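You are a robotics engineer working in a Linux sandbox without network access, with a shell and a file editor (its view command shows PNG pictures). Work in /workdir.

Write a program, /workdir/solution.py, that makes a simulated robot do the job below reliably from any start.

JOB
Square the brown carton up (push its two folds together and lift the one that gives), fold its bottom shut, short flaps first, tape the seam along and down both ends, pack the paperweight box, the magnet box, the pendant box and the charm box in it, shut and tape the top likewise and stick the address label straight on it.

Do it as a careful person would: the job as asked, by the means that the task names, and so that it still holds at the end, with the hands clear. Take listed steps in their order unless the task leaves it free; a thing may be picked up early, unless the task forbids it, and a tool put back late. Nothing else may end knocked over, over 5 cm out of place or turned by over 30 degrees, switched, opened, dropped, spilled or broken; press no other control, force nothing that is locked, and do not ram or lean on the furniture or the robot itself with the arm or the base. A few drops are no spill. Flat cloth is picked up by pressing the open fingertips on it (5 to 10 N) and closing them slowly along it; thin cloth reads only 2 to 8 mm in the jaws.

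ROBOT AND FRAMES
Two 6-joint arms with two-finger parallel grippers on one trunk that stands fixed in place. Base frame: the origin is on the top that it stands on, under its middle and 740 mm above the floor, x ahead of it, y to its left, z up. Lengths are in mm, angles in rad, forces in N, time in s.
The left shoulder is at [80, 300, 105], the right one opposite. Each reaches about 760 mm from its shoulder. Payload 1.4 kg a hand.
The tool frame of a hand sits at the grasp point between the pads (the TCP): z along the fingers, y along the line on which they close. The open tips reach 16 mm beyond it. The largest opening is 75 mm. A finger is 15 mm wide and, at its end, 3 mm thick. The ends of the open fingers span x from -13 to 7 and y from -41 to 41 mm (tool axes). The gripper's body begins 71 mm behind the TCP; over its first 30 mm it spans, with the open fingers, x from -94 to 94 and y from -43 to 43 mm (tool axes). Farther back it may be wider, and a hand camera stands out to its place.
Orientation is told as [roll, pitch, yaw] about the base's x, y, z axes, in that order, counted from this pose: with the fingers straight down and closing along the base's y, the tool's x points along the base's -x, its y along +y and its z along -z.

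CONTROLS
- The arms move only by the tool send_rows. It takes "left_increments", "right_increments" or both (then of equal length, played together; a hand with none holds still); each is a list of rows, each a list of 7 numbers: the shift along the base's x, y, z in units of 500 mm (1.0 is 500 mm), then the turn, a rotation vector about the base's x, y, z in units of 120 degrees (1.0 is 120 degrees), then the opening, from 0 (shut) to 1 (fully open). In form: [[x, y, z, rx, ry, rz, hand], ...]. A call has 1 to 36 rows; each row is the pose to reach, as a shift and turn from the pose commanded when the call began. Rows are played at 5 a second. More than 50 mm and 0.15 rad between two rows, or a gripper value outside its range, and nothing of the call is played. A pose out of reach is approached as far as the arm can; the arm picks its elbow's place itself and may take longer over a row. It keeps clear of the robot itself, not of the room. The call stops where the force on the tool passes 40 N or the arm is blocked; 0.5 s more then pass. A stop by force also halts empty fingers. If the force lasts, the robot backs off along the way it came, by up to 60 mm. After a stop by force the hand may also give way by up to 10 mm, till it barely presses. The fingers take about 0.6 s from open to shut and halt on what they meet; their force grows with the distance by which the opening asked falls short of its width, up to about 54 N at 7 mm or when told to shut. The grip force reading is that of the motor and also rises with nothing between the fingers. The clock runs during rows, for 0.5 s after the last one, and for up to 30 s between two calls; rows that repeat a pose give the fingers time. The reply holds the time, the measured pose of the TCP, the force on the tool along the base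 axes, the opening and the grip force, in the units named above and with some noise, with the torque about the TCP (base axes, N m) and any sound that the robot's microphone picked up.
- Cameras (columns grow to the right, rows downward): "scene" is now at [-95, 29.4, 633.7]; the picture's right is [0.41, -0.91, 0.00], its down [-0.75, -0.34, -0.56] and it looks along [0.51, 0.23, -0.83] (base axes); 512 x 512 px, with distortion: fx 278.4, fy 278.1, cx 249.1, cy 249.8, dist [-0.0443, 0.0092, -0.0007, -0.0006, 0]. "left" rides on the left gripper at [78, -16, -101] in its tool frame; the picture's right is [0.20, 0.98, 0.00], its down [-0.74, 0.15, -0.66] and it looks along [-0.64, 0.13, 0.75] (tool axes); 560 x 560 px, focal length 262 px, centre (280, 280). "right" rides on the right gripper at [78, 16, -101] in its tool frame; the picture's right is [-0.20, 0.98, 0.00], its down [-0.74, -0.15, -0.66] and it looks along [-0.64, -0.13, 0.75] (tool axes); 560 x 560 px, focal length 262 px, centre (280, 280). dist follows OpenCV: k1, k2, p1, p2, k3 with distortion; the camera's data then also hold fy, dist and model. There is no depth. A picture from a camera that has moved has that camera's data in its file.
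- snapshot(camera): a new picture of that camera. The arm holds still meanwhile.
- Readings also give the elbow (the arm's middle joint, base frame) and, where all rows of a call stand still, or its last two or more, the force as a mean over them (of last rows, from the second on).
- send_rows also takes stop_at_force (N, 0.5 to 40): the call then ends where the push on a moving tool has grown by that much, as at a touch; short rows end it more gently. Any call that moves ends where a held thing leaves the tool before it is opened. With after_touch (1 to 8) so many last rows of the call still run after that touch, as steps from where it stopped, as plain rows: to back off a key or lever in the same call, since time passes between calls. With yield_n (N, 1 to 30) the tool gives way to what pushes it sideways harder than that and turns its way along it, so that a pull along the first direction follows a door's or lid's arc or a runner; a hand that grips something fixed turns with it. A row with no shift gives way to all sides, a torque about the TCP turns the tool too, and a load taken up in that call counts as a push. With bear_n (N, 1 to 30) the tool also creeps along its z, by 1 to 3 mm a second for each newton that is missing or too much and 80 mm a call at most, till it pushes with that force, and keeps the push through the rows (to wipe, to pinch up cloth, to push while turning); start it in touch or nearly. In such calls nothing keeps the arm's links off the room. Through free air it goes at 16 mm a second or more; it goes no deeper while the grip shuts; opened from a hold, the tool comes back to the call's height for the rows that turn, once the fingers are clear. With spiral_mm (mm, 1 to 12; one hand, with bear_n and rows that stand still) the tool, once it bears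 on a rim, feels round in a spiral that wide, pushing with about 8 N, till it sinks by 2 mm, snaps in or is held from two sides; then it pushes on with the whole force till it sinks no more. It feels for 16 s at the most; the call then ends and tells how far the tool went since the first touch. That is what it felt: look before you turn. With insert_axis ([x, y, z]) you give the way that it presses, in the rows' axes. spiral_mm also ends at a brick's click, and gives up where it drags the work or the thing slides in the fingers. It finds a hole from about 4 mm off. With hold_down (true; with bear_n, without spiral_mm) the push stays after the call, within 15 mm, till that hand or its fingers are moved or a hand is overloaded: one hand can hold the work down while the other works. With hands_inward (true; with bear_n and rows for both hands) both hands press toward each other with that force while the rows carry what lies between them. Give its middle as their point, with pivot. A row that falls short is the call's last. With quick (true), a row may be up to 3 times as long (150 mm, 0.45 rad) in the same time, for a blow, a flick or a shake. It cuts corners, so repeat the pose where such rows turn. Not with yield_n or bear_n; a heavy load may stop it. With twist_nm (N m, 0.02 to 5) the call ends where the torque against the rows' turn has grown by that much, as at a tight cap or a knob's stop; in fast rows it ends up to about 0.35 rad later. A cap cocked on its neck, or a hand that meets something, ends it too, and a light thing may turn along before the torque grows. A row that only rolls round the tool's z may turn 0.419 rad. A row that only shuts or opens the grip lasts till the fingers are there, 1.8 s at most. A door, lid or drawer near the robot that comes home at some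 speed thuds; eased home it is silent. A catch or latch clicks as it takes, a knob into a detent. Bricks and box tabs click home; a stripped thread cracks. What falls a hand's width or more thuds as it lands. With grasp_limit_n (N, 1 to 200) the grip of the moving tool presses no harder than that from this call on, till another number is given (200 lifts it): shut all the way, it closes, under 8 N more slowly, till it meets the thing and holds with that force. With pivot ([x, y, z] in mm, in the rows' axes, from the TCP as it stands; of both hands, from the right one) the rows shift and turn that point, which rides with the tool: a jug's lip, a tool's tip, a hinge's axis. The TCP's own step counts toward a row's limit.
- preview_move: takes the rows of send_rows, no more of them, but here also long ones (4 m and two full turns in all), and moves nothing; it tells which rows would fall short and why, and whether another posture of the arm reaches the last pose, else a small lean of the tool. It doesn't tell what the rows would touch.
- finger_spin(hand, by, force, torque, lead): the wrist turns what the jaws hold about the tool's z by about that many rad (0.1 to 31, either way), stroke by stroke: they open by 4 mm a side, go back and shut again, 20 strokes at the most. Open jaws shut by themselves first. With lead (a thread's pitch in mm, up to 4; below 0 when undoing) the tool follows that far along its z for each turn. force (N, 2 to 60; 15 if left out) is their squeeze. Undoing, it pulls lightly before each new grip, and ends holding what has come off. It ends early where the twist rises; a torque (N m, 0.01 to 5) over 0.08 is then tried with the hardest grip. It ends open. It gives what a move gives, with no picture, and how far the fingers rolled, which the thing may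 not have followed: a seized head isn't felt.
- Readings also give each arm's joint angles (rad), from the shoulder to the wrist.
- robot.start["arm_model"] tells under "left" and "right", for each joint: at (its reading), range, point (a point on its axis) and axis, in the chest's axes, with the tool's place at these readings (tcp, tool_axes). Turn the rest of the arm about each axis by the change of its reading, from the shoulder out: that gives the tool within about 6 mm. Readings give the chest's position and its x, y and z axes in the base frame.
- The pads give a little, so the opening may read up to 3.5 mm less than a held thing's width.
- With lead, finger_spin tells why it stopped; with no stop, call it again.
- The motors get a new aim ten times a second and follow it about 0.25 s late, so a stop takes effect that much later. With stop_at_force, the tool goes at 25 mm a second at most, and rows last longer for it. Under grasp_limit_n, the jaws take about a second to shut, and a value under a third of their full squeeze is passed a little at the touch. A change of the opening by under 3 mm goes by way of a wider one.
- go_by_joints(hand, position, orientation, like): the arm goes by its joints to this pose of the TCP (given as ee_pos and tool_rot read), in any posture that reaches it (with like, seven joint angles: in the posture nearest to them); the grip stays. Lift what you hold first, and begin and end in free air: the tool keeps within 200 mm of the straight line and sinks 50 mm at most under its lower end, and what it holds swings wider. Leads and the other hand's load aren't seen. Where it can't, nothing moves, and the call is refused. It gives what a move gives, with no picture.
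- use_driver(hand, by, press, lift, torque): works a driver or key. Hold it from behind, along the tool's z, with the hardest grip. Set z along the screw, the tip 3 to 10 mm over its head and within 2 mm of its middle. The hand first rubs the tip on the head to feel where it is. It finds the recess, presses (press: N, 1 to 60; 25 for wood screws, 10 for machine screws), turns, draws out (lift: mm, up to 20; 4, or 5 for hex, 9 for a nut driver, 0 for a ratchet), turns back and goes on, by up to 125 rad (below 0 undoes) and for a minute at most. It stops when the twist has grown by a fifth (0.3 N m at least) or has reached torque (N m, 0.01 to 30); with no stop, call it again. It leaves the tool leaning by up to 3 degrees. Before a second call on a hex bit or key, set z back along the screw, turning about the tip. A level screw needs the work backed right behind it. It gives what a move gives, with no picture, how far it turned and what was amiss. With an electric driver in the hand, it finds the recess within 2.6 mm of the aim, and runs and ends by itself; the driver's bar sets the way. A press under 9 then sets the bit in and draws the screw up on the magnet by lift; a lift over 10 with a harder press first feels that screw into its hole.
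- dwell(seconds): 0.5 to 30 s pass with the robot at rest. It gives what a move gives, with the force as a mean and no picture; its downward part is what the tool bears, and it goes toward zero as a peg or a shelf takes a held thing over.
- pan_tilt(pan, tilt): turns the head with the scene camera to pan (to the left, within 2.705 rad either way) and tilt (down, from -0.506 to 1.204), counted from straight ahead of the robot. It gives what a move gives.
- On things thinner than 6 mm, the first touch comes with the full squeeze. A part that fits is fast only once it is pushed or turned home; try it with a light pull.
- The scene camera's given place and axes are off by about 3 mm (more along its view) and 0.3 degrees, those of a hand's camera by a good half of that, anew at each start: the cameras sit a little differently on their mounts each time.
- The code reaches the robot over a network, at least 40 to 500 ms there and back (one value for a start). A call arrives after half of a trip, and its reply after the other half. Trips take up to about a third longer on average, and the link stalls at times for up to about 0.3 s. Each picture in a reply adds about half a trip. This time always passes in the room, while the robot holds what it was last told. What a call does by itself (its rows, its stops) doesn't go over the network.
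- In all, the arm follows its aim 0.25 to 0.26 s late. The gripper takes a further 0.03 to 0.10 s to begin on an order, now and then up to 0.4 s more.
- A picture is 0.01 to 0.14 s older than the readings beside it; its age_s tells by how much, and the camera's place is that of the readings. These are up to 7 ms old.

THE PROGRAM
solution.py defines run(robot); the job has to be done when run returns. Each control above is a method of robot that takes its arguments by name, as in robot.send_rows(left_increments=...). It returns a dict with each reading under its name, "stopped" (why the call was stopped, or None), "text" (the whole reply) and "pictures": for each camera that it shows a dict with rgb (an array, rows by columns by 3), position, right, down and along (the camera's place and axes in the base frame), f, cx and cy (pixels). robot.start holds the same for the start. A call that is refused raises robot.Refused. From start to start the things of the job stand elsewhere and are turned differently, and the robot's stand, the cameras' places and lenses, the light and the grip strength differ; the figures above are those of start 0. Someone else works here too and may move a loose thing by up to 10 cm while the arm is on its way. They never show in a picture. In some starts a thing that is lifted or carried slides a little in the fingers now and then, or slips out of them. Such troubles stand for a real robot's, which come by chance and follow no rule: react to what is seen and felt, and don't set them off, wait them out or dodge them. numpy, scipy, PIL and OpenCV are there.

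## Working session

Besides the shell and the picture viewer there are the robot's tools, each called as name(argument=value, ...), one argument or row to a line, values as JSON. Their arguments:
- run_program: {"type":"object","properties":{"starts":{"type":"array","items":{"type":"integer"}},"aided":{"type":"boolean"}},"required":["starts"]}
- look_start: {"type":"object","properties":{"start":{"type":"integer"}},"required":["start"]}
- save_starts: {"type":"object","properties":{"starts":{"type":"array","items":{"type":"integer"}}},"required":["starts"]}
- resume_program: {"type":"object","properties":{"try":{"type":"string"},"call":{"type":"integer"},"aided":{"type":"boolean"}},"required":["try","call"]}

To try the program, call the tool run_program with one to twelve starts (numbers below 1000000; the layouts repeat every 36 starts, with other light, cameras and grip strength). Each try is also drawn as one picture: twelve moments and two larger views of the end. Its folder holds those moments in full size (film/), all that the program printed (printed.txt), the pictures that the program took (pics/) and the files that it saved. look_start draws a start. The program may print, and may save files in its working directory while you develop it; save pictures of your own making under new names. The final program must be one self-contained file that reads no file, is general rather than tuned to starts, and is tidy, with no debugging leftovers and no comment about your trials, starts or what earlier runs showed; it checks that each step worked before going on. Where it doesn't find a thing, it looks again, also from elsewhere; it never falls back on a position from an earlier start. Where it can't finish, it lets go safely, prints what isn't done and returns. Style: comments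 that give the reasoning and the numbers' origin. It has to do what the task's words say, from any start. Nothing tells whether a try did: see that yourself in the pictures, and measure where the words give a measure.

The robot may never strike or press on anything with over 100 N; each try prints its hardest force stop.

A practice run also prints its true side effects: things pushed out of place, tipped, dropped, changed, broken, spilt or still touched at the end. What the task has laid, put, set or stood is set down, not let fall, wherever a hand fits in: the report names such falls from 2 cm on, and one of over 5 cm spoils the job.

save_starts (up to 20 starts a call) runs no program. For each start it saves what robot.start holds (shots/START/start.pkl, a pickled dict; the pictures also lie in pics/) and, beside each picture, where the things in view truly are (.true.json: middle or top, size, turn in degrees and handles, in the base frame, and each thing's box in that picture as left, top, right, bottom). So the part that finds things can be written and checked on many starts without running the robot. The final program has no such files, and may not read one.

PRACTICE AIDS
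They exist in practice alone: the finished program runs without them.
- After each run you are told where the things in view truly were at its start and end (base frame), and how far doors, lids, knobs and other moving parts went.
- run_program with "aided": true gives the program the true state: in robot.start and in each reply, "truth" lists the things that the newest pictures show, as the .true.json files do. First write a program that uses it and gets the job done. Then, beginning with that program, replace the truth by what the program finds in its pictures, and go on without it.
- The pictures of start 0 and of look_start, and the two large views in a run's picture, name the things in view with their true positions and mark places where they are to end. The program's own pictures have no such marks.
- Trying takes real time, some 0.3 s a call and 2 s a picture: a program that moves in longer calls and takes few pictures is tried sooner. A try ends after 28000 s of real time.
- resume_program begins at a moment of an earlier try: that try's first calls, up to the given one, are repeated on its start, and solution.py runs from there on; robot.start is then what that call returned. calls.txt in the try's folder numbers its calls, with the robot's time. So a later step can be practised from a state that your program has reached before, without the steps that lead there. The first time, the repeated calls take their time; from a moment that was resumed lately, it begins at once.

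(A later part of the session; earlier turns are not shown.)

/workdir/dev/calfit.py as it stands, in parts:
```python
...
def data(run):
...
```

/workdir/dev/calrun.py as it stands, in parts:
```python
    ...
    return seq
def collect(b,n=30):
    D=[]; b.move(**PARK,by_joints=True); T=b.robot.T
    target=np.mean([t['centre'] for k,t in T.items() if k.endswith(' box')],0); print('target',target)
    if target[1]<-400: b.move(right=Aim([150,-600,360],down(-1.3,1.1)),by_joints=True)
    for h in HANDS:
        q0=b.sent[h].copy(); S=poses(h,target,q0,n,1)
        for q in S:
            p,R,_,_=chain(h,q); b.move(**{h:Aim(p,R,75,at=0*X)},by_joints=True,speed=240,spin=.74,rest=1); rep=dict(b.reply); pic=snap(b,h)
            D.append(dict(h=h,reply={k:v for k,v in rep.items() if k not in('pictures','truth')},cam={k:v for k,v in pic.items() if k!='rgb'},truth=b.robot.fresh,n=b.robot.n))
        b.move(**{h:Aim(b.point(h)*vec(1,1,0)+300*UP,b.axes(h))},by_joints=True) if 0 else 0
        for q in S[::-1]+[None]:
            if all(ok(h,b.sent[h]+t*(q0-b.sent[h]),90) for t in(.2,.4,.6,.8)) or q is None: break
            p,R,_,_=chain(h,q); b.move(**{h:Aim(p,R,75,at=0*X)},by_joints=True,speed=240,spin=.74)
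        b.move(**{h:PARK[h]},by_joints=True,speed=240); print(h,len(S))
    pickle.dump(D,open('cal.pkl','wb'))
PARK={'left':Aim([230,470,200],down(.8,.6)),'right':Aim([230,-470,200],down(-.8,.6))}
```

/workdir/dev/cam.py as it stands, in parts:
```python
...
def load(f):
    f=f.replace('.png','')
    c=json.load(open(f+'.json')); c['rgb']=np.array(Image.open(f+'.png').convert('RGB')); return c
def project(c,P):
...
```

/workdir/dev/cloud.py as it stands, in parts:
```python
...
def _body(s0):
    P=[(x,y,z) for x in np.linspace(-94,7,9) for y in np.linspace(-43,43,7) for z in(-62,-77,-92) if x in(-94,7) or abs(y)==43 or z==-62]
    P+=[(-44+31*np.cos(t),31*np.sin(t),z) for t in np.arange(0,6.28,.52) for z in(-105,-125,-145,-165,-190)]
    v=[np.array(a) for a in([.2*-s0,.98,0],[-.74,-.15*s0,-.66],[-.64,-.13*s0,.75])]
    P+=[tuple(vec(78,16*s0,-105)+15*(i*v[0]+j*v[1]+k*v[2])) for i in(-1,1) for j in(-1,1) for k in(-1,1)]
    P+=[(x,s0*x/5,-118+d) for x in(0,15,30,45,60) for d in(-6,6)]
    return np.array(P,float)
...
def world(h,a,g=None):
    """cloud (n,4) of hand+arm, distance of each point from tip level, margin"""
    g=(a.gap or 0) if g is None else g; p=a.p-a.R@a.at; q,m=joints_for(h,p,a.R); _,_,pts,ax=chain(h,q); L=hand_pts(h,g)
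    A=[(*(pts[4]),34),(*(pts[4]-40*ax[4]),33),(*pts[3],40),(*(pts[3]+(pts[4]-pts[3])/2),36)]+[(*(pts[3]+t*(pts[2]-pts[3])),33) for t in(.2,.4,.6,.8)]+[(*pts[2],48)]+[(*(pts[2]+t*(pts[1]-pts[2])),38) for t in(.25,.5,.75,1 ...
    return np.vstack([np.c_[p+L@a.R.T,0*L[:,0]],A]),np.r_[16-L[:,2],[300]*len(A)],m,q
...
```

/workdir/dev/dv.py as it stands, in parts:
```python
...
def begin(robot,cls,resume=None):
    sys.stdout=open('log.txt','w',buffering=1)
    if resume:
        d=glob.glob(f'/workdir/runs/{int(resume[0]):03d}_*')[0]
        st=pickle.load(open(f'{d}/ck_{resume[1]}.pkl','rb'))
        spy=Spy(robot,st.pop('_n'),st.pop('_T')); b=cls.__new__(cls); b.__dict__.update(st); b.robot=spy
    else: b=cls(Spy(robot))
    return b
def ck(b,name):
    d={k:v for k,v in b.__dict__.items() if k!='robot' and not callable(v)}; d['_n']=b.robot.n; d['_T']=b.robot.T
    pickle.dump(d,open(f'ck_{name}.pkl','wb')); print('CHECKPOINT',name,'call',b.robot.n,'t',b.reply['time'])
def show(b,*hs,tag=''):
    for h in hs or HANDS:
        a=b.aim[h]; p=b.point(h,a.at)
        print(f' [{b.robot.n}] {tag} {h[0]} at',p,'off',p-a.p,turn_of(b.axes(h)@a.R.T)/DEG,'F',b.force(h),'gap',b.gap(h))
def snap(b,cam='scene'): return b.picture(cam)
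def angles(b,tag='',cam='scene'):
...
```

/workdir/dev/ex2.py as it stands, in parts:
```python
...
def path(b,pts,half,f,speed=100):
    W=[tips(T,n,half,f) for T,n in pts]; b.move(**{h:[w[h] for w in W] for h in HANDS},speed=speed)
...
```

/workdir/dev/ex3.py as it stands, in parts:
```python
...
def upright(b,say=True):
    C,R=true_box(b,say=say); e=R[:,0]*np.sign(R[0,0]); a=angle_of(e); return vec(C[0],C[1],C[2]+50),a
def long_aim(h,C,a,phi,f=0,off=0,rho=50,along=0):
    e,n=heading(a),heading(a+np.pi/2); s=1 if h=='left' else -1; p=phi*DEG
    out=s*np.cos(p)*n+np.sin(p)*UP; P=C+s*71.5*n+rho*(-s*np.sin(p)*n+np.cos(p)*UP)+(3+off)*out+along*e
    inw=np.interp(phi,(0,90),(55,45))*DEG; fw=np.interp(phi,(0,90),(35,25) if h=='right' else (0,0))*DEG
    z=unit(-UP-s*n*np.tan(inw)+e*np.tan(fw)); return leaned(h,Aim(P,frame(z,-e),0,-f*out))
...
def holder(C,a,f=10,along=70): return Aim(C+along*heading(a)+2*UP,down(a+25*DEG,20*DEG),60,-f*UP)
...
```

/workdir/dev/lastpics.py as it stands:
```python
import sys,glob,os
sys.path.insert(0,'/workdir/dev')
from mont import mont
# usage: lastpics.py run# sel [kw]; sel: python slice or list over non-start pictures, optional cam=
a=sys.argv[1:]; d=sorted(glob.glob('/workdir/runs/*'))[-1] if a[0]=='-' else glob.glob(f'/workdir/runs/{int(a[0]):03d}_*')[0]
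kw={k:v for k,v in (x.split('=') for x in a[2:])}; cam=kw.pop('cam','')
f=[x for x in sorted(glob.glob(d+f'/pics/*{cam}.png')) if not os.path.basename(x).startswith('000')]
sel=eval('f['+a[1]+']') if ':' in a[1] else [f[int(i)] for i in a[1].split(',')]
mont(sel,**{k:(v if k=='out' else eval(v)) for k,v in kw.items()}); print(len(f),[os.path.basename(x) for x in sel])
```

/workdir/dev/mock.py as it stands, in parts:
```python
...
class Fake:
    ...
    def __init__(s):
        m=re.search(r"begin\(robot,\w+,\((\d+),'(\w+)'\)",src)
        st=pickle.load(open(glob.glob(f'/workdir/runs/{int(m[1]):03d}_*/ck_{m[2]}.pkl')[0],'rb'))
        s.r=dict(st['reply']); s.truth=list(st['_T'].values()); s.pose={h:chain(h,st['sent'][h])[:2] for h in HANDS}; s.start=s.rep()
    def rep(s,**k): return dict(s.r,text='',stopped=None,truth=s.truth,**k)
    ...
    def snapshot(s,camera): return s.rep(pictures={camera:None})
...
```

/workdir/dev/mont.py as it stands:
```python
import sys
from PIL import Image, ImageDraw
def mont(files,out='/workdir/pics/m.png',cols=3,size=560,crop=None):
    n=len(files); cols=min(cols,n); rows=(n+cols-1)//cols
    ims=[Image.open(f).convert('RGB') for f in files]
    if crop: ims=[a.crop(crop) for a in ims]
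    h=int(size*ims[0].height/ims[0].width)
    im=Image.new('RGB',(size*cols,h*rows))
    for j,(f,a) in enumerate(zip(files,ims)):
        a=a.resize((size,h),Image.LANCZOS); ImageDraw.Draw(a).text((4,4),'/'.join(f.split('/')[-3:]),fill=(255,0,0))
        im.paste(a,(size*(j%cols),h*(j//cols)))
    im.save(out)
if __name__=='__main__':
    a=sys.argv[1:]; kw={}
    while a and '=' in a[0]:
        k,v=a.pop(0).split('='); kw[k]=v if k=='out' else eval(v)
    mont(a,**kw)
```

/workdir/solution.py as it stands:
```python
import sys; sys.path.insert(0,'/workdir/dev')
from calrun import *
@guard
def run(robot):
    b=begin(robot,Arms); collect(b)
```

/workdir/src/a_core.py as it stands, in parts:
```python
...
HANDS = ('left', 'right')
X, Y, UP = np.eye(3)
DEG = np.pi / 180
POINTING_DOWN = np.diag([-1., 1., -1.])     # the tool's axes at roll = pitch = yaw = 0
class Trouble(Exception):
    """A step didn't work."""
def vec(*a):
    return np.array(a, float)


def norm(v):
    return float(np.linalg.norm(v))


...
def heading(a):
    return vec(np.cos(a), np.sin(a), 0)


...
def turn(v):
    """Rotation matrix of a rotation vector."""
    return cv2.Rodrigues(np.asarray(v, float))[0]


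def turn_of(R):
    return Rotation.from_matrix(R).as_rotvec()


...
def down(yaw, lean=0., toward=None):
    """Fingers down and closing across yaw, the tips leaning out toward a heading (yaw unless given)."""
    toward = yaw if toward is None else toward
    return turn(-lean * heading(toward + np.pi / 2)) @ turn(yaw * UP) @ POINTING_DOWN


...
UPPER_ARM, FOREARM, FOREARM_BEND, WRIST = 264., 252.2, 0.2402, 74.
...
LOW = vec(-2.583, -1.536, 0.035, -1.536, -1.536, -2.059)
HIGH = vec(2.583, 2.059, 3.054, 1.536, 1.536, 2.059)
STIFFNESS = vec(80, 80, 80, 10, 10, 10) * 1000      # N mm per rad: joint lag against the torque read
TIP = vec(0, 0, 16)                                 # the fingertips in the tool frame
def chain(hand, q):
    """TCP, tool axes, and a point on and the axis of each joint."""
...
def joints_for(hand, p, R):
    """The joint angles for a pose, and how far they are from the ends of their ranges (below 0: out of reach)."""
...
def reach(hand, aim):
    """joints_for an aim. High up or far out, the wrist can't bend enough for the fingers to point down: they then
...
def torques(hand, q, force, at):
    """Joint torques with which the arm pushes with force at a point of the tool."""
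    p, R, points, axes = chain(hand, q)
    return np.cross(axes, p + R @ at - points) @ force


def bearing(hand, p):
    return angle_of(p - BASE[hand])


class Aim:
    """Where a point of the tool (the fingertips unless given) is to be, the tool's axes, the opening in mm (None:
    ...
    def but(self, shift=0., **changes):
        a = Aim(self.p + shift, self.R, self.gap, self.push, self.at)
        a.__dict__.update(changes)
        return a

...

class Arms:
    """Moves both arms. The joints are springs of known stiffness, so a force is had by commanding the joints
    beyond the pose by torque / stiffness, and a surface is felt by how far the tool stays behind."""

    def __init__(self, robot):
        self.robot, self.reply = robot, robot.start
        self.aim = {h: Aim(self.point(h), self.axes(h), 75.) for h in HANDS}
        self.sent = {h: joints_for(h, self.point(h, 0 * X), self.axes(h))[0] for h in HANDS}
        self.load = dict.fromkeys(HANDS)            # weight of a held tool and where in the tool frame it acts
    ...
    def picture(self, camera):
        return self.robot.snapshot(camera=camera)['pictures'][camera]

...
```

```bash
cd /workdir && dev/log; cd dev; sed -i "s/^RUNS=.*/RUNS=sys.argv[1:] or ('039_start0','039_start2','039_start8')/" calfit.py; python3 calfit.py 040_start13
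```

```text
/workdir/runs/040_start13 22:13
target [ 186.  -572.2   28. ]
  >> 15 the right upper arm leant on something, up to 5 N
  >> 17 left hand out of reach, approached as far as the arm can: row 1 (row 1: the arm would meet the other arm; short by 13.0 mm and 0.087 rad) | the right upper arm leant on something, up to 9 N
  >> 18 the right upper arm leant on something, up to 6 N
Traceback (most recent call last):
  File "/workdir/dev/dv.py", line 44, in g
    try: f(robot)
         ~^^^^^^^
  File "solution.py", line 5, in run
    b=begin(robot,Arms); collect(b)
                         ~~~~~~~^^^
  File "/workdir/dev/calrun.py", line 30, in collect
    p,R,_,_=chain(h,q); b.move(**{h:Aim(p,R,75,at=0*X)},by_joints=True,speed=240,spin=.74,rest=1); rep=dict(b.reply); pic=snap(b,h)
                        ~~~~~~^^^^^^^^^^^^^^^^^^^^^^^^^^^^^^^^^^^^^^^^^^^^^^^^^^^^^^^^^^^^^^^^^^^
  File "/workdir/src/a_core.py", line 213, in move
    self.play({h: r + r[-1:] * rest for h, r in rows.items()})
    ~~~~~~~~~^^^^^^^^^^^^^^^^^^^^^^^^^^^^^^^^^^^^^^^^^^^^^^^^^
  File "/workdir/src/a_core.py", line 236, in play
    raise Trouble(f'a move ended early ({why})')
dv.Trouble: a move ended early (left hand out of reach, approached as far as the arm can: row 1 (row 1: the arm would meet the other arm; short by 13.0 mm and 0.087 rad))Traceback (most recent call last):
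  File "/workdir/dev/calfit.py", line 36, in <module>
    D=data(run)
  File "/workdir/dev/calfit.py", line 18, in data
    D=pickle.load(open(f'/workdir/runs/{run}/cal.pkl','rb')); out=[]; F=[f for f in sorted(glob.glob(f'/workdir/runs/{run}/pics/*.png')) if '/000' not in f and 'scene' not in f]
                  ~~~~^^^^^^^^^^^^^^^^^^^^^^^^^^^^^^^^^^^^^
FileNotFoundError: [Errno 2] No such file or directory: '/workdir/runs/040_start13/cal.pkl'
```

```bash
cd /workdir && cat > dev/ov.py <<'E'
from cloud import *
from cam import *
def overlay(f,Q,model,s=2,crop=None):
    c=load(f); im=cv2.resize(c['rgb'],None,fx=s,fy=s,interpolation=cv2.INTER_CUBIC)
    B=np.vstack([model(h,q) for h,q in Q.items()]+[np.array([(0,0,z,50) for z in(30,80)]+[(-160*t,0,130+490*t,22) for t in np.linspace(0,1,8)])])
    u=project(c,B[:,:3]); z=(B[:,:3]-c['position'])@np.array(c['along'])
    for p,r,d in zip(u,B[:,3],z):
        if d>60 and abs(p).max()<2000: cv2.circle(im,tuple((p*s).astype(int)),max(1,int(r*c['f']/d*s)),(255,0,0),1)
    return im
if __name__=='__main__':
    from calfit import data
    def model(h,q):
        p,R,_,_=chain(h,q); return world(h,Aim(p,R,0,at=0*X))[0][-15:]
    st=pickle.load(open('/workdir/runs/038_start13/ck_tent.pkl','rb')); Q={h:joints_for(h,np.array(st['reply'][h+'_ee_pos']),Rotation.from_euler('xyz',st['reply'][h+'_tool_rot']).as_matrix()@POINTING_DOWN)[0] for h in HANDS}
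    a=overlay('/workdir/runs/038_start13/pics/158_scene.png',Q,model,1.6)
    D=data('039_start8'); ims=[]
    for d in D:
        if d['n'] and d['f'].endswith(('064_left.png','045_left.png')):
            r=d['r']; q=joints_for('right',np.array(r['right_ee_pos']),Rotation.from_euler('xyz',r['right_tool_rot']).as_matrix()@POINTING_DOWN)[0]; ims.append(cv2.resize(overlay(d['f'],{'right':q},model,1.5)[:560],(615,410)))
    b=np.vstack(ims)[:819]; Image.fromarray(np.hstack([a[:819],b])).save('/workdir/pics/m.png')
E
cd dev && python3 ov.py
```

```text
(no output)
```

View /workdir/pics/m.png

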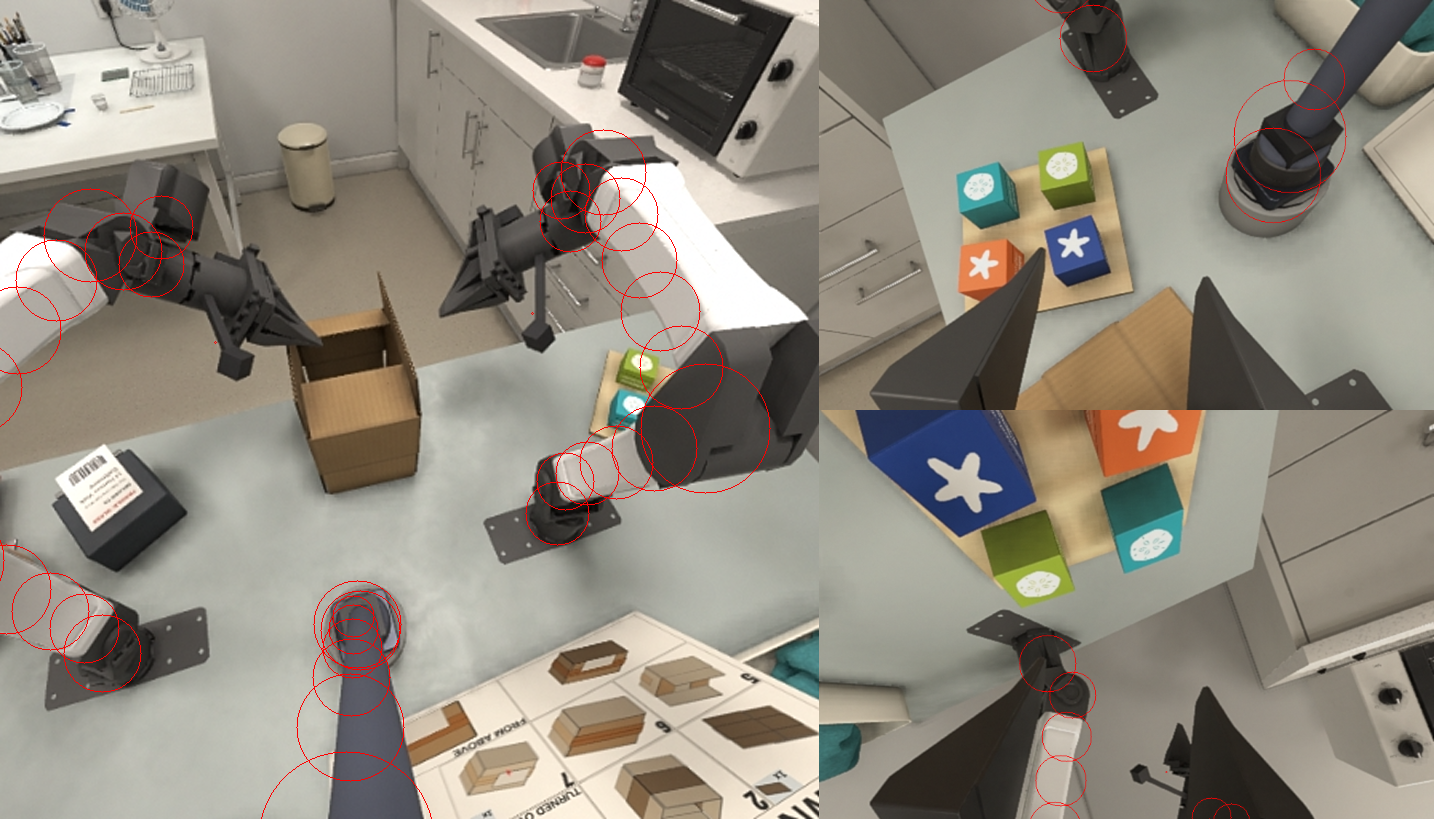

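```bash
cd /workdir && python3 - <<'E'
s=open('src/a_core.py').read()
i=s.index('class Arms:')
head=s[:i]
head=head.replace('''def bearing(hand, p):''','''def bearing(hand, p):''')
body='''# Balls (x, y, z, radius) that cover a finger and the rest of the hand, in the tool frame, and the camera's mast.
# The sizes are those of the robot's own parts as its cameras show them.
FINGER_BALLS = np.array([(-2, 2, 7, 9), (-8, 3, -12, 15), (-18, 4, -38, 24), (-55, 2, -47, 19), (-80, 2, -54, 13)], float)
HAND_BALLS = np.array([(x, y, -77, 24) for x in (-10, -44, -77) for y in (-25, 25)]
                      + [(-44, 0, -120, 34), (-44, 0, -166, 36), (25, 0, -118, 12), (52, 0, -113, 17)], float)
CAMERA_BALL = {'left': vec(78, -16, -105, 22), 'right': vec(78, 16, -105, 22)}
MAST_BALLS = np.array([(0, 0, 30, 52), (0, 0, 90, 48), (-130, 0, 640, 90)]
                      + [(-160 * t, 0, 130 + 490 * t, 24) for t in np.linspace(0, 1, 14)])
ARM_BALLS = 16      # the last balls of Arms.balls: from the wrist's motor back to the foot


def gaps_between(A, B):
    return np.linalg.norm(A[:, None, :3] - B[None, :, :3], axis=2) - A[:, None, 3] - B[None, :, 3]


class Block:
    """An upright box to keep clear of: its middle on the table, heading, length, width and height."""

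    def __init__(self, middle, yaw, *size):
        self.middle, self.R, self.half = vec(*middle[:2], size[2] / 2), turn(yaw * UP), vec(*size) / 2

    def gaps(self, balls):
        d = np.abs((balls[:, :3] - self.middle) @ self.R) - self.half
        return np.linalg.norm(np.maximum(d, 0), axis=1) + np.minimum(d.max(1), 0) - balls[:, 3]


class Arms:
    """Moves both arms. The joints are springs of known stiffness, so a force is had by commanding the joints
    beyond the pose by torque / stiffness, and a surface is felt by how far the tool stays behind. All angles kept
    here are true ones: the reading plus that joint's offset."""

    def __init__(self, robot):
        self.robot, self.reply = robot, robot.start
        self.offset = {h: np.zeros(6) for h in HANDS}
        self.sent = {h: self.joints(h) for h in HANDS}
        self.aim = {h: Aim(self.point(h), self.axes(h), 75.) for h in HANDS}
        self.load = dict.fromkeys(HANDS)            # weight of a held tool and where in the tool frame it acts
        self.held = dict.fromkeys(HANDS, np.zeros((0, 4)))      # balls that cover what the hand holds
        self.blocks = {}

    def call(self, name, **arguments):
        self.reply = getattr(self.robot, name)(**arguments)
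        return self.reply

    def joints(self, hand):
        R = Rotation.from_euler('xyz', self.reply[hand + '_tool_rot']).as_matrix() @ POINTING_DOWN
        return joints_for(hand, np.array(self.reply[hand + '_ee_pos']), R)[0] + self.offset[hand]

    def axes(self, hand):
        return chain(hand, self.joints(hand))[1]

    def point(self, hand, at=TIP):
        p, R = chain(hand, self.joints(hand))[:2]
        return p + R @ at

    def gap(self, hand):
        return self.reply[hand + '_gripper_width']

    def force(self, hand):
        return np.array(self.reply[hand + '_ft_force'])

    def set_offset(self, hand, offset):
        self.sent[hand] = self.sent[hand] + offset - self.offset[hand]
        self.offset[hand] = offset
        self.aim[hand] = Aim(*chain(hand, self.sent[hand])[:2], self.aim[hand].gap, at=0 * X)

    def command(self, hand, aim):
        q, margin = reach(hand, aim)
        if margin < -0.1:
            raise Trouble(f'the {hand} hand cannot reach {aim.p.round()} {q.round(2)}')
        torque = torques(hand, q, aim.push, aim.at)
        if self.load[hand]:
            torque = torque + torques(hand, q, self.load[hand][0] * UP, self.load[hand][1])
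        return np.clip(q + torque / STIFFNESS, LOW + .02 + self.offset[hand], HIGH - .02 + self.offset[hand])

    def between(self, hand, start, q0, end, t, by_joints):
        if by_joints:
            return q0 + t * (self.command(hand, end) - q0)
        p0 = start.p + start.R @ (end.at - start.at)
        R = turn(t * turn_of(end.R @ start.R.T)) @ start.R
        return self.command(hand, Aim(p0 + t * (end.p - p0), R, None, start.push + t * (end.push - start.push), end.at))

    def move(self, left=None, right=None, speed=150., spin=.65, by_joints=False, rest=0):
        """Takes each hand through an aim or a list of aims; the two lists are kept in step. Speeds are per
        second; rest is a number of rows for which the last pose is kept."""
        ways = {h: w if isinstance(w, list) else [w] for h, w in zip(HANDS, (left, right)) if w is not None}
        rows, last = {h: [] for h in ways}, dict(self.sent)
        for i in range(max(map(len, ways.values()))):
            ends = {h: w[min(i, len(w) - 1)] for h, w in ways.items()}
            ends = {h: a if a.gap is not None else a.but(gap=self.aim[h].gap) for h, a in ends.items()}
            count = 1
            while True:
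                part = {h: [self.between(h, self.aim[h], last[h], ends[h], (k + 1) / count, by_joints)
                            for k in range(count)] for h in ways}
                over = max(self.excess(h, [last[h]] + part[h], speed, spin) for h in ways)
                if over <= 1:
                    break
                if count > 150:
                    raise Trouble('the way to a pose passes a twist of the wrist')
                count = max(count + 1, int(np.ceil(count * over)))
            for h in ways:
                gaps = np.linspace(self.aim[h].gap, ends[h].gap, count + 1)[1:]
                rows[h] += zip(part[h], gaps)
                self.aim[h], last[h] = ends[h], part[h][-1]
        self.play({h: r + r[-1:] * rest for h, r in rows.items()})

    def as_read(self, hand, q):
        return chain(hand, q - self.offset[hand])[:2]

    def excess(self, hand, qs, speed, spin):
        """The longest of these rows, in parts of what is allowed (five rows a second, 50 mm and 0.15 rad at most)."""
        poses = [self.as_read(hand, q) for q in qs]
        return max(max(norm(b[0] - a[0]) / min(speed / 5, 49), norm(turn_of(b[1] @ a[1].T)) / min(spin / 5, .148))
                   for a, b in zip(poses, poses[1:]))

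    def play(self, rows):
        for first in range(0, len(next(iter(rows.values()))), 36):
            arguments = {}
            for h, r in rows.items():
                p0, R0 = self.as_read(h, self.sent[h])
                arguments[h + '_increments'] = [
                    [*((p - p0) / 500).tolist(), *(turn_of(R @ R0.T) / (120 * DEG)).tolist(), float(gap / 75)]
                    for (p, R), gap in ((self.as_read(h, q), gap) for q, gap in r[first:first + 36])]
                self.sent[h] = r[first:first + 36][-1][0]
            reply = self.call('send_rows', **arguments)
            if reply['stopped'] or 'out of reach' in reply['text']:
                why = reply['stopped'] or next(s for s in reply['text'].split('\\n') if 'out of reach' in s)
                for h in rows:
                    self.relax(h)
                raise Trouble(f'a move ended early ({why})')

    def relax(self, hand):
        """After a call that ended early, makes the commanded pose a known one again: where the hand is."""
        self.aim[hand] = Aim(self.point(hand), self.axes(hand), self.aim[hand].gap)
        self.sent[hand] = self.command(hand, self.aim[hand])
        p, R = self.as_read(hand, self.sent[hand])
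        try:
            self.call('go_by_joints', hand=hand, position=p.tolist(),
                      orientation=Rotation.from_matrix(R @ POINTING_DOWN).as_euler('xyz').tolist())
        except self.robot.Refused:
            self.sent[hand] = self.joints(hand)

    def grip(self, hand, gap):
        self.move(**{hand: self.aim[hand].but(gap=gap)}, rest=3)

    def balls(self, hand, q, gap=None):
        """Balls that cover the arm and what it holds."""
        p, R, (foot, shoulder, elbow, pitch, wrist, _), axes = chain(hand, q)
        finger = FINGER_BALLS + vec(0, (self.aim[hand].gap if gap is None else gap) / 2, 0, 0)
        tool = np.vstack([self.held[hand], finger, finger * vec(1, -1, 1, 1), HAND_BALLS, CAMERA_BALL[hand]])
        forearm = turn(FOREARM_BEND * axes[1]) @ (pitch - elbow) * np.cos(FOREARM_BEND)     # it is set off the elbow
        arm = [(*(wrist - 58 * axes[4]), 40), (*((pitch + wrist) / 2 - 40 * axes[4]), 38), (*pitch, 40)]
        arm += [(*(pitch - t * forearm), 34) for t in (.17, .34, .5, .67, .84)] + [(*(pitch - forearm), 46), (*elbow, 46)]
        arm += [(*(elbow + t * (shoulder - elbow)), 36) for t in (.2, .4, .6, .8, 1)] + [(*(foot - 55 * UP), 46)]
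        return np.vstack([np.c_[p + tool[:, :3] @ R.T, tool[:, 3]], arm])

    def clearances(self, hand, q, fixed, gap=None):
        """Gaps to the table, to what stands behind the robot, to fixed balls, to the arm itself and to each block."""
        B = self.balls(hand, q, gap)
        return vec((B[:-3, 2] - B[:-3, 3]).min(), (B[:, 0] - B[:, 3]).min() + 170, gaps_between(B, fixed).min(),
                   gaps_between(B[:-ARM_BALLS], B[-7:]).min(), *(k.gaps(B[:-2]).min() for k in self.blocks.values()))

    def fixed_balls(self, hand):
        other = HANDS[hand == 'left']
        return np.vstack([MAST_BALLS, self.balls(other, self.sent[other])])

    def route(self, hand, aim):
        """Joint angles through which the arm gets to an aim, 25 mm clear of everything (less only of what it is
        nearer to at the start or the end): straight, or else by the shortest of random detours."""
        start, end, fixed = self.sent[hand], self.command(hand, aim), self.fixed_balls(hand)
        gap = max(self.aim[hand].gap, aim.gap or 0)
        at_end = self.clearances(hand, end, fixed, gap)
        if at_end[2] < 3:
            raise Trouble(f'the {hand} hand has no room at {aim.p.round()}')
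        need = np.minimum(25, np.minimum(self.clearances(hand, start, fixed, gap), at_end) - 2)
        lever = vec(500, 500, 400, 250, 200, 150)       # mm that a part of the hand moves per rad of each joint

        def length(way):
            return sum(norm((b - a) * lever) for a, b in zip(way, way[1:]))

        def free(a, b):
            steps = int(length([a, b]) / 20) + 2
            order = sorted(range(1, steps + 1), key=lambda k: -(k & -k))        # coarse ones first
            return all((self.clearances(hand, a + (b - a) * k / steps, fixed, gap) >= need).all() for k in order)

        if free(start, end):
            return []
        chance = np.random.default_rng(0)
        for spread, count in ((100, 1), (200, 1), (120, 2), (250, 2), (400, 2)):
            ways = [[start, *(np.clip(start + (end - start) * t + chance.normal(size=6) * spread / lever,
                                      LOW + .12, HIGH - .12) for t in ((chance.random(),), (0, 1))[count - 1]), end]
                    for _ in range(250)]
            for way in sorted(ways, key=length):
                if all(free(a, b) for a, b in zip(way, way[1:])):
                    return way[1:-1]
        raise Trouble(f'there is no free way for the {hand} hand to {aim.p.round()}')

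    def travel(self, **aims):
        """Takes the hands to these aims round whatever is in the way, one after the other."""
        order = list(aims)
        try:
            detour = self.route(order[0], aims[order[0]])
        except Trouble:
            order.reverse()
            detour = self.route(order[0], aims[order[0]])
        for h in order:
            detour = detour if h == order[0] else self.route(h, aims[h])
            self.move(**{h: [Aim(*chain(h, q)[:2], at=0 * X) for q in detour] + [aims[h]]},
                      by_joints=True, speed=230, spin=.73)
'''
open('src/a_core.py','w').write(head+body)
s=open('dev/dv.py').read()
s=s.replace("b.__dict__.update(st); b.robot=spy","b.__dict__.update(dict(offset={h:np.zeros(6) for h in HANDS},held=dict.fromkeys(HANDS,np.zeros((0,4))),blocks={})); b.__dict__.update(st); b.robot=spy")
s=s.replace("def snap(b,cam='scene'): return b.picture(cam)","def snap(b,cam='scene'): return b.robot.snapshot(camera=cam)['pictures'][cam]")
open('dev/dv.py','w').write(s)
s=open('dev/mock.py').read()
s=s.replace("s.pose={h:chain(h,st['sent'][h])[:2]","s.pose={h:chain(h,st['sent'][h]-st.get('offset',dict(left=0,right=0))[h])[:2]")
open('dev/mock.py','w').write(s)
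s=open('dev/ov.py').read()
s=s.replace("p,R,_,_=chain(h,q); return world(h,Aim(p,R,0,at=0*X))[0][-15:]","b=Arms.__new__(Arms); b.held={h:np.zeros((0,4))}; return b.balls(h,q,0)")
open('dev/ov.py','w').write(s)
E
cd dev && python3 ov.py && python3 - <<'E'
from PIL import Image
im=Image.open('/workdir/pics/m.png').crop((0,80,819,560)); im.save('/workdir/pics/m.png')
E
```

```text
(no output)
```

View /workdir/pics/m.png

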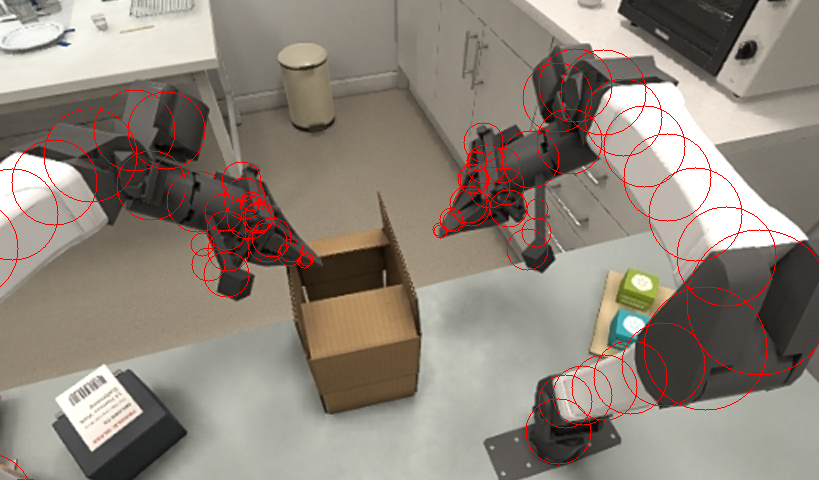

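```bash
cd /workdir && sed -i "s/CAMERA_BALL = .*/CAMERA_BALL = {'left': vec(86, -17, -111, 22), 'right': vec(86, 17, -111, 22)}/; s/arm = \[(\*(wrist - 58 \* axes\[4\]), 40)/arm = [(*(wrist - 58 * axes[4]), 44)/" src/a_core.py && sed -i "s/tuple(vec(78,16\*s0,-105)+15\*/tuple(vec(86,17*s0,-111)+13*/" dev/cloud.py && python3 - <<'E'
s=open('dev/calrun.py').read()
i=s.index('def collect'); j=s.index('PARK={')
s=s[:i]+'''def collect(b,n=30):
    D=[]; T=b.robot.T; b.blocks['all']=Block((300,0),0,320,1600,80)
    target=np.mean([t['centre'] for k,t in T.items() if k.endswith(' box')],0); print('target',target)
    b.travel(left=PARK['left'],right=Aim([150,-620,400],down(-1.3,1.3)) if target[1]<-400 else PARK['right'])
    for h in HANDS:
        S=poses(h,target,b.sent[h],n,1)
        for q in S:
            if b.clearances(h,q,b.fixed_balls(h))[2]<30: continue
            p,R,_,_=chain(h,q); t=time.process_time()
            try: b.travel(**{h:Aim(p,R,75,at=0*X)})
            except Trouble as e: print(e); continue
            t=time.process_time()-t; b.move(**{h:b.aim[h]}); rep=dict(b.reply); pic=snap(b,h); print(h,round(t,2),end=' ')
            D.append(dict(h=h,reply={k:v for k,v in rep.items() if k not in('pictures','truth')},cam={k:v for k,v in pic.items() if k!='rgb'},truth=T,n=b.robot.n))
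        b.travel(**{h:PARK[h]}); print(h,len(S))
    pickle.dump(D,open('cal.pkl','wb'))
'''+s[j:]
open('dev/calrun.py','w').write(s)
E
```

```text
(no output)
```

run_program(
  starts=[13],
  aided=true,
)

```text
start 13: the program ran to its end; ended at 173 s after 157 calls; force stops 0; side effects: none; picture: runs/041_start13/film.png
truly, at the start (base frame, mm): brown carton middle [247.0, -187.0, 2.0], turned 98.0 degrees; paperweight box middle [182.0, -502.0, 28.0], turned -129.0 degrees; brown carton inside top [292.0, -181.0, 74.0], turned 98.0 degrees; magnet box middle [115.0, -576.0, 28.0], turned -137.0 degrees; pendant box middle [257.0, -568.0, 28.0], turned -134.0 degrees; charm box middle [190.0, -643.0, 28.0], turned -126.0 degrees; address label middle [277.0, 312.0, 75.0], turned 121.0 degrees; brown carton left bottom flap middle [333.0, -205.0, 8.0], turned to 0.0 degrees (shut 90.0, open 0.0); label feeder middle [254.0, 299.0, 38.0], turned 121.0 degrees; brown carton front bottom flap middle [333.0, -175.0, 2.0], turned to 0.0 degrees (shut 90.0, open 0.0); brown carton left wall middle [252.0, -217.0, 8.0], turned to 2.0 degrees (shut 90.0, open 0.0); brown carton left top flap middle [170.0, -229.0, 8.0], turned to 0.0 degrees (shut 90.0, open 0.0); brown carton front top flap middle [162.0, -199.0, 2.0], turned to 0.0 degrees (shut 90.0, open 0.0); red tape gun middle [208.0, 115.0, 29.0], turned -175.0 degrees; brown carton back bottom flap middle [313.0, -37.0, 11.0], turned to 0.0 degrees (shut 90.0, open 0.0); brown carton back wall middle [228.0, -49.0, 11.0], turned to 178.0 degrees (shut 90.0, open 0.0)
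truly, at the end (base frame, mm): paperweight box middle [182.0, -502.0, 28.0], turned -129.0 degrees; brown carton inside top [292.0, -181.0, 74.0], turned 98.0 degrees; magnet box middle [115.0, -576.0, 28.0], turned -137.0 degrees; pendant box middle [257.0, -568.0, 28.0], turned -134.0 degrees; charm box middle [190.0, -643.0, 28.0], turned -126.0 degrees; address label middle [277.0, 312.0, 75.0], turned 121.0 degrees; goods board middle [186.0, -572.0, 4.0], turned -132.0 degrees; label feeder middle [254.0, 299.0, 38.0], turned 121.0 degrees; brown carton left top flap middle [170.0, -229.0, 8.0], turned to 0.0 degrees (shut 90.0, open 0.0); brown carton left wall middle [252.0, -217.0, 8.0], turned to 2.0 degrees (shut 90.0, open 0.0); brown carton front top flap middle [162.0, -199.0, 2.0], turned to 0.0 degrees (shut 90.0, open 0.0); brown carton left bottom flap middle [333.0, -205.0, 8.0], turned to 0.0 degrees (shut 90.0, open 0.0); brown carton front bottom flap middle [333.0, -175.0, 2.0], turned to 0.0 degrees (shut 90.0, open 0.0); red tape gun middle [208.0, 115.0, 29.0], turned -175.0 degrees
truly, parts that move: brown carton left bottom flap turns from 90 (shut) to 0 (open) degrees: 0 at the start, 0 to 0 on the way, 0 at the end; brown carton front bottom flap turns from 90 (shut) to 0 (open) degrees: 0 at the start, 0 to 0 on the way, 0 at the end; brown carton left wall turns from 90 (shut) to 0 (open) degrees: 2 at the start, 2 to 2 on the way, 2 at the end; brown carton left top flap turns from 90 (shut) to 0 (open) degrees: 0 at the start, 0 to 0 on the way, 0 at the end; brown carton front top flap turns from 90 (shut) to 0 (open) degrees: 0 at the start, 0 to 0 on the way, 0 at the end; brown carton back bottom flap turns from 90 (shut) to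 0 (open) degrees: 0 at the start, 0 to 0 on the way, 0 at the end; brown carton back wall turns from 90 (shut) to 0 (open) degrees: 178 at the start, 178 to 178 on the way, 178 at the end; brown carton back top flap turns from 90 (shut) to 0 (open) degrees: 0 at the start, 0 to 0 on the way, 0 at the end
```

```bash
cd /workdir && dev/log 400; cd dev; python3 calfit.py 041_start13
```

```text
/workdir/runs/041_start13 22:20
target [ 186.  -572.2   28. ]
left 0.05 left 0.01 left 0.01 left 0.02 left 0.02 left 0.02 left 0.01 left 0.01 left 0.01 left 0.02 left 0.02 left 0.01 left 0.02 left 0.01 left 0.01 left 0.01 left 0.02 left 0.01 left 0.02 left 0.03 left 0.01 left 29
right 0.02 right 0.01 right 0.01 right 0.02 right 0.01 right 0.01 right 0.01 right 0.01 right 0.01 right 0.02 right 0.01 right 0.01 right 0.01 right 0.01 right 0.01 right 0.02 right 0.02 right 0.01 right 0.01 right 0.02 right 0.02 right 0.02 right 0.01 right 0.01 right 0.02 right 0.02 right 0.01 right 0.01 right 0.01 right 0.04 right 30
041_start13 left off raw rms 5.7 [-0.5, 0.9, -0.2, -2.4, -0.1, -1.8] rms 1.1 90% 1.92 70
041_start13 left off+mount raw rms 5.7 [-0.5, 0.8, 0.1, -2.6, -0.1, -1.7, 1.5, 1.1, 0.4, 0.2, -0.1, -0.2] rms 1.04 90% 1.54 70
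041_start13 right off raw rms 7.2 [-1.0, 0.0, 0.9, -1.8, -0.1, -1.6] rms 1.56 90% 2.71 188
041_start13 right off+mount raw rms 7.2 [-0.9, 0.3, 1.0, -1.9, -0.0, -1.3, -1.2, 0.0, -2.6, -0.0, 0.1, -0.1] rms 1.29 90% 2.32 188
```

```bash
cd /workdir && cat >> dev/ex3.py <<'E'
OFF13={'left':vec(-.5,.8,0,-2.5,-.1,-1.7)*DEG,'right':vec(-.9,.4,.8,-1.8,0,-1.4)*DEG}
def cal13(b):
    for h in HANDS: b.set_offset(h,OFF13[h])
    b.blocks.update(feeder=Block((254,299),121*DEG,120,180,78),goods=Block((186,-572),-132*DEG,200,200,50),gun=Block((229,491),0,310,125,60))
def longs2(b):
    C,a=upright(b); e,n=heading(a),heading(a+np.pi/2); b.blocks['carton']=Block(C,a,207,147,C[2]+70)
    H=Aim(C+54*e+11*n-20*UP,down(a+184*DEG,36.5*DEG,a-15*DEG),0,-3*UP)
    L=lambda *x,**k:long_aim('right',C,a,*x,**k)
    b.travel(left=H.but(115*UP,push=0*X),right=L(0,0,25)); b.move(left=H,speed=80); rep(b); show(b); snap(b,'right')
    C,a=upright(b,False)
    b.move(right=[L(0),L(20,1.5)],speed=70); rep(b); show(b)
    b.move(right=[L(38,2)],speed=70); rep(b); show(b); snap(b,'right'); ck(b,'half')
    C,a=upright(b,False)
    b.move(left=[H.but(40*UP+10*n,push=0*X),H.but(130*UP+10*n,push=0*X)],right=[L(45,2),L(60,2.5)],speed=100); rep(b)
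    b.move(right=[L(75,3),L(92,4)],speed=70); rep(b); C,a=upright(b,False)
    M=lambda *x,**k:long_aim('left',C,a,*x,**k)
    b.travel(left=M(0,0,25)); rep(b)
    b.move(left=[M(0),M(20,1.5),M(45,2),M(70,3),M(92,4)],speed=70); rep(b); show(b)
    b.move(left=[M(80),M(50,0,10),M(40,0,50)],right=[L(80),L(50,0,10),L(40,0,50)]); rep(b)
E
cat > solution.py <<'E'
import sys; sys.path.insert(0,'/workdir/dev')
from ex3 import *
@guard
def run(robot):
    b=begin(robot,Arms,(35,'yawed')); cal13(b)
    longs2(b); ck(b,'tent')
    C,a=upright(b); H=holder(C,a)
    b.travel(right=H.but(80*UP,push=0*X)); b.move(right=H,speed=70); rep(b); show(b); ck(b,'held')
E
python3 dev/mock.py "upright=(293,-107,122,0)"
```

```text
MOCK ok [123]  r at [ 348.7 -115.7  148.6] off [-14.3  -8.7 -25.4] [-3.8  6.1  0. ] F [-1.1  0.7 -2. ] gap 60.0
CHECKPOINT held call 123 t 185.79999999999998
```

resume_program(
  try="035_start13",
  call=109,
  aided=true,
)

```text
start 13: the program ran to its end; ended at 191 s after 28 calls; force stops 0; side effects: order carton left bottom is still touched; order carton front bottom is still touched; picture: runs/042_start13/film.png
truly, at the start (base frame, mm): brown carton middle [247.0, -187.0, 2.0], turned 98.0 degrees; paperweight box middle [182.0, -502.0, 28.0], turned -129.0 degrees; brown carton inside top [292.0, -181.0, 74.0], turned 98.0 degrees; magnet box middle [115.0, -576.0, 28.0], turned -137.0 degrees; pendant box middle [257.0, -568.0, 28.0], turned -134.0 degrees; charm box middle [190.0, -643.0, 28.0], turned -126.0 degrees; address label middle [277.0, 312.0, 75.0], turned 121.0 degrees; brown carton left bottom flap middle [333.0, -205.0, 8.0], turned to 0.0 degrees (shut 90.0, open 0.0); label feeder middle [254.0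, 299.0, 38.0], turned 121.0 degrees; brown carton front bottom flap middle [333.0, -175.0, 2.0], turned to 0.0 degrees (shut 90.0, open 0.0); brown carton left wall middle [252.0, -217.0, 8.0], turned to 2.0 degrees (shut 90.0, open 0.0); brown carton left top flap middle [170.0, -229.0, 8.0], turned to 0.0 degrees (shut 90.0, open 0.0); brown carton front top flap middle [162.0, -199.0, 2.0], turned to 0.0 degrees (shut 90.0, open 0.0); red tape gun middle [208.0, 115.0, 29.0], turned -175.0 degrees; brown carton back bottom flap middle [313.0, -37.0, 11.0], turned to 0.0 degrees (shut 90.0, open 0.0); brown carton back wall middle [228.0, -49.0, 11.0], turned to 178.0 degrees (shut 90.0, open 0.0)
truly, at the end (base frame, mm): brown carton middle [293.0, 26.0, 121.0], turned 178.0 degrees; paperweight box middle [182.0, -502.0, 28.0], turned -129.0 degrees; brown carton inside top [290.0, -46.0, 166.0], turned 178.0 degrees; magnet box middle [115.0, -576.0, 28.0], turned -137.0 degrees; pendant box middle [257.0, -568.0, 28.0], turned -134.0 degrees; charm box middle [190.0, -643.0, 28.0], turned -126.0 degrees; address label middle [277.0, 312.0, 75.0], turned 121.0 degrees; brown carton left bottom flap middle [357.0, -49.0, 163.0], turned to 98.3 degrees (shut 90.0, open 0.0); brown carton front bottom flap middle [293.0, 27.0, 208.0], turned to -2.2 degrees (shut 90.0, open 0.0); brown carton left wall middle [392.0, -50.0, 121.0], turned to 89.9 degrees (shut 90.0, open 0.0); brown carton back bottom flap middle [287.0, -113.0, 208.0], turned to 6.9 degrees (shut 90.0, open 0.0); brown carton back wall middle [287.0, -117.0, 121.0], turned to 90.1 degrees (shut 90.0, open 0.0); brown carton right bottom flap middle [221.0, -43.0, 183.0], turned to 66.3 degrees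 (shut 90.0, open 0.0); brown carton left top flap middle [391.0, -50.0, 39.0], turned to 1.0 degrees (shut 90.0, open 0.0); brown carton right wall middle [188.0, -41.0, 122.0], turned to 89.9 degrees (shut 90.0, open 0.0); brown carton back top flap middle [287.0, -115.0, 35.0], turned to 4.2 degrees (shut 90.0, open 0.0)
truly, parts that move: brown carton left bottom flap turns from 90 (shut) to 0 (open) degrees: 0 at the start, 0 to 98.3 on the way, 98.3 at the end; brown carton front bottom flap turns from 90 (shut) to 0 (open) degrees: 0 at the start, -2.2 to 7.5 on the way, -2.2 at the end; brown carton left wall turns from 90 (shut) to 0 (open) degrees: 2 at the start, 2 to 90 on the way, 89.9 at the end; brown carton left top flap turns from 90 (shut) to 0 (open) degrees: 0 at the start, 0 to 1 on the way, 1 at the end; brown carton front top flap turns from 90 (shut) to 0 (open) degrees: 0 at the start, -3.8 to 4.5 on the way, 1.2 at the end; brown carton back bottom flap turns from 90 (shut) to 0 (open) degrees: 0 at the start, -0.4 to 22.7 on the way, 6.9 at the end; brown carton back wall turns from 90 (shut) to 0 (open) degrees: 178 at the start, 90 to 178 on the way, 90.1 at the end; brown carton right bottom flap turns from 90 (shut) to 0 (open) degrees: 61.6 at the start, 61.6 to 109.6 on the way, 66.3 at the end
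```

```bash
cd /workdir && dev/log; python3 dev/lastpics.py - : size=500 cols=2 cam=right
```

```text
/workdir/runs/042_start13 22:24
   BOX [ 293. -107.  122.] ex [100.   1.   0.] ez [   0.    0. -100.] th 87 lb=65 rb=62
   BOX [ 300. -109.  121.] ex [100.   2.  -0.] ez [  -0.    0. -100.] th 87 lb=92 rb=107
    tips in box [ 43. -10. -41.] [  -8.  101. -100.] F [-1.  -3.3  9.8] [ 1.3 -2.2  1.5]
 [114]  l at [343.  -97.9 162.4] off [-3.9 -2.5 10.8] [-1.2  0.1 -0.5] F [-1.  -3.3  9.8] gap 0.0
 [114]  r at [ 294.5 -209.3  221.1] off [ 0.5 -2.8 -0.6] [-0.9  0.   0. ] F [ 1.3 -2.2  1.5] gap 0.1
   BOX [ 302. -102.  121.] ex [100.   4.   0.] ez [   0.   -0. -100.] th 88 bb=13 ft=2 lb=92 rb=109
    tips in box [ 42.  -7. -40.] [  -1.   67. -100.] F [ 0.1 -0.2  9.9] [-0.2 -5.8  1. ]
 [118]  l at [343.6 -92.8 161.3] off [-3.3  2.6  9.7] [-0.1  0.  -0.1] F [ 0.1 -0.2  9.9] gap 0.0
 [118]  r at [ 303.9 -169.1  221.5] off [ 2.5 -3.4  2.3] [-0.1 -0.9 -0.5] F [-0.2 -5.8  1. ] gap 0.1
   BOX [303. -97. 121.] ex [100.   6.  -0.] ez [  -0.   -0. -100.] th 88 bb=23 lb=92 rb=110
    tips in box [ 41.  -5. -39.] [ -1.  58. -97.] F [ 0.  -0.8  9.2] [ 0.8 -5.   3.5]
 [120]  l at [344.1 -89.9 160.7] off [-2.7  5.5  9.1] [0.6 0.  0.1] F [ 0.  -0.8  9.2] gap 0.0
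 [120]  r at [ 306.  -155.2  218.6] off [ 4.9 -3.6  6.1] [ 0.  -1.7 -0.7] F [ 0.8 -5.   3.5] gap 0.1
CHECKPOINT half call 121 t 167.9
   BOX [305. -53. 122.] ex [100.  -3.  -0.] ez [   0.    0. -100.] th 90 bb=8 lb=66 rb=71
    tips in box [  42.   28. -163.] [  1.  75. -77.] F [-0.9  3.7 -3.5] [ 1.  -1.4  3. ]
   BOX [305. -46. 122.] ex [100.  -4.   0.] ez [   0.    0. -100.] th 90 bb=8 lb=66 rb=71
    tips in box [  43.   35. -163.] [ -1.  80. -41.] F [-1.6  3.8 -3.9] [ 0.4 -0.7  1.8]
   BOX [292. -45. 122.] ex [100.  -1.   0.] ez [   0.   -0. -100.] th 90 bb=8 lb=66 rb=71
    tips in box [ 17. -97. -97.] [  9.  81. -40.] F [ 3.4 -0.7  1.8] [ 0.3 -0.2  1.2]
   BOX [292. -71. 120.] ex [100.  -2.  -0.] ez [   0.    2. -100.] th 90 bb=7 bt=17 fb=8 ft=-4 lb=66 rb=68
    tips in box [ 12. -63. -90.] [ 13.  78. -30.] F [-0.2 16.3 17. ] [ -0.7 -13.6   4.6]
 [131]  l at [305.1  -9.3 211.6] off [-0.4 15.6 38.7] [-3.7 -1.1  1. ] F [-0.2 16.3 17. ] gap 0.0
 [131]  r at [ 303.9 -149.7  148.5] off [ -0.9 -31.1 -24.1] [-8.7  2.  -3.8] F [ -0.7 -13.6   4.6] gap 0.1
   BOX [287. -45. 121.] ex [100.  -4.   0.] ez [   0.    0. -100.] th 90 bb=7 bt=4 lb=65 rb=67
    tips in box [  17.  -80. -118.] [  18.   81. -119.] F [-3.2 -0.1 -3.3] [-2.2  1.4 -1.8]
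CHECKPOINT tent call 133 t 185.3
   BOX [287. -45. 121.] ex [100.  -4.   0.] ez [   0.    0. -100.] th 90 bb=7 bt=4 lb=65 rb=67
   BOX [290. -46. 121.] ex [100.  -4.   0.] ez [   0.    0. -100.] th 90 bb=7 bt=4 fb=-2 lb=98 rb=66
    tips in box [  14.  -80. -118.] [ 58.   5. -37.] F [-2.3 -0.4 -2.3] [1.5 1.9 6. ]
 [137]  l at [307.   34.  239.8] off [-0.7  0.4 -4.3] [0.8 0.3 0.2] F [-2.3 -0.4 -2.3] gap 0.0
 [137]  r at [347.6 -53.3 158. ] off [ -9.3  -5.6 -15.3] [-2.6  3.8  0.1] F [1.5 1.9 6. ] gap 60.0
CHECKPOINT held call 137 t 190.5
2 ['147_right.png', '153_right.png']
```

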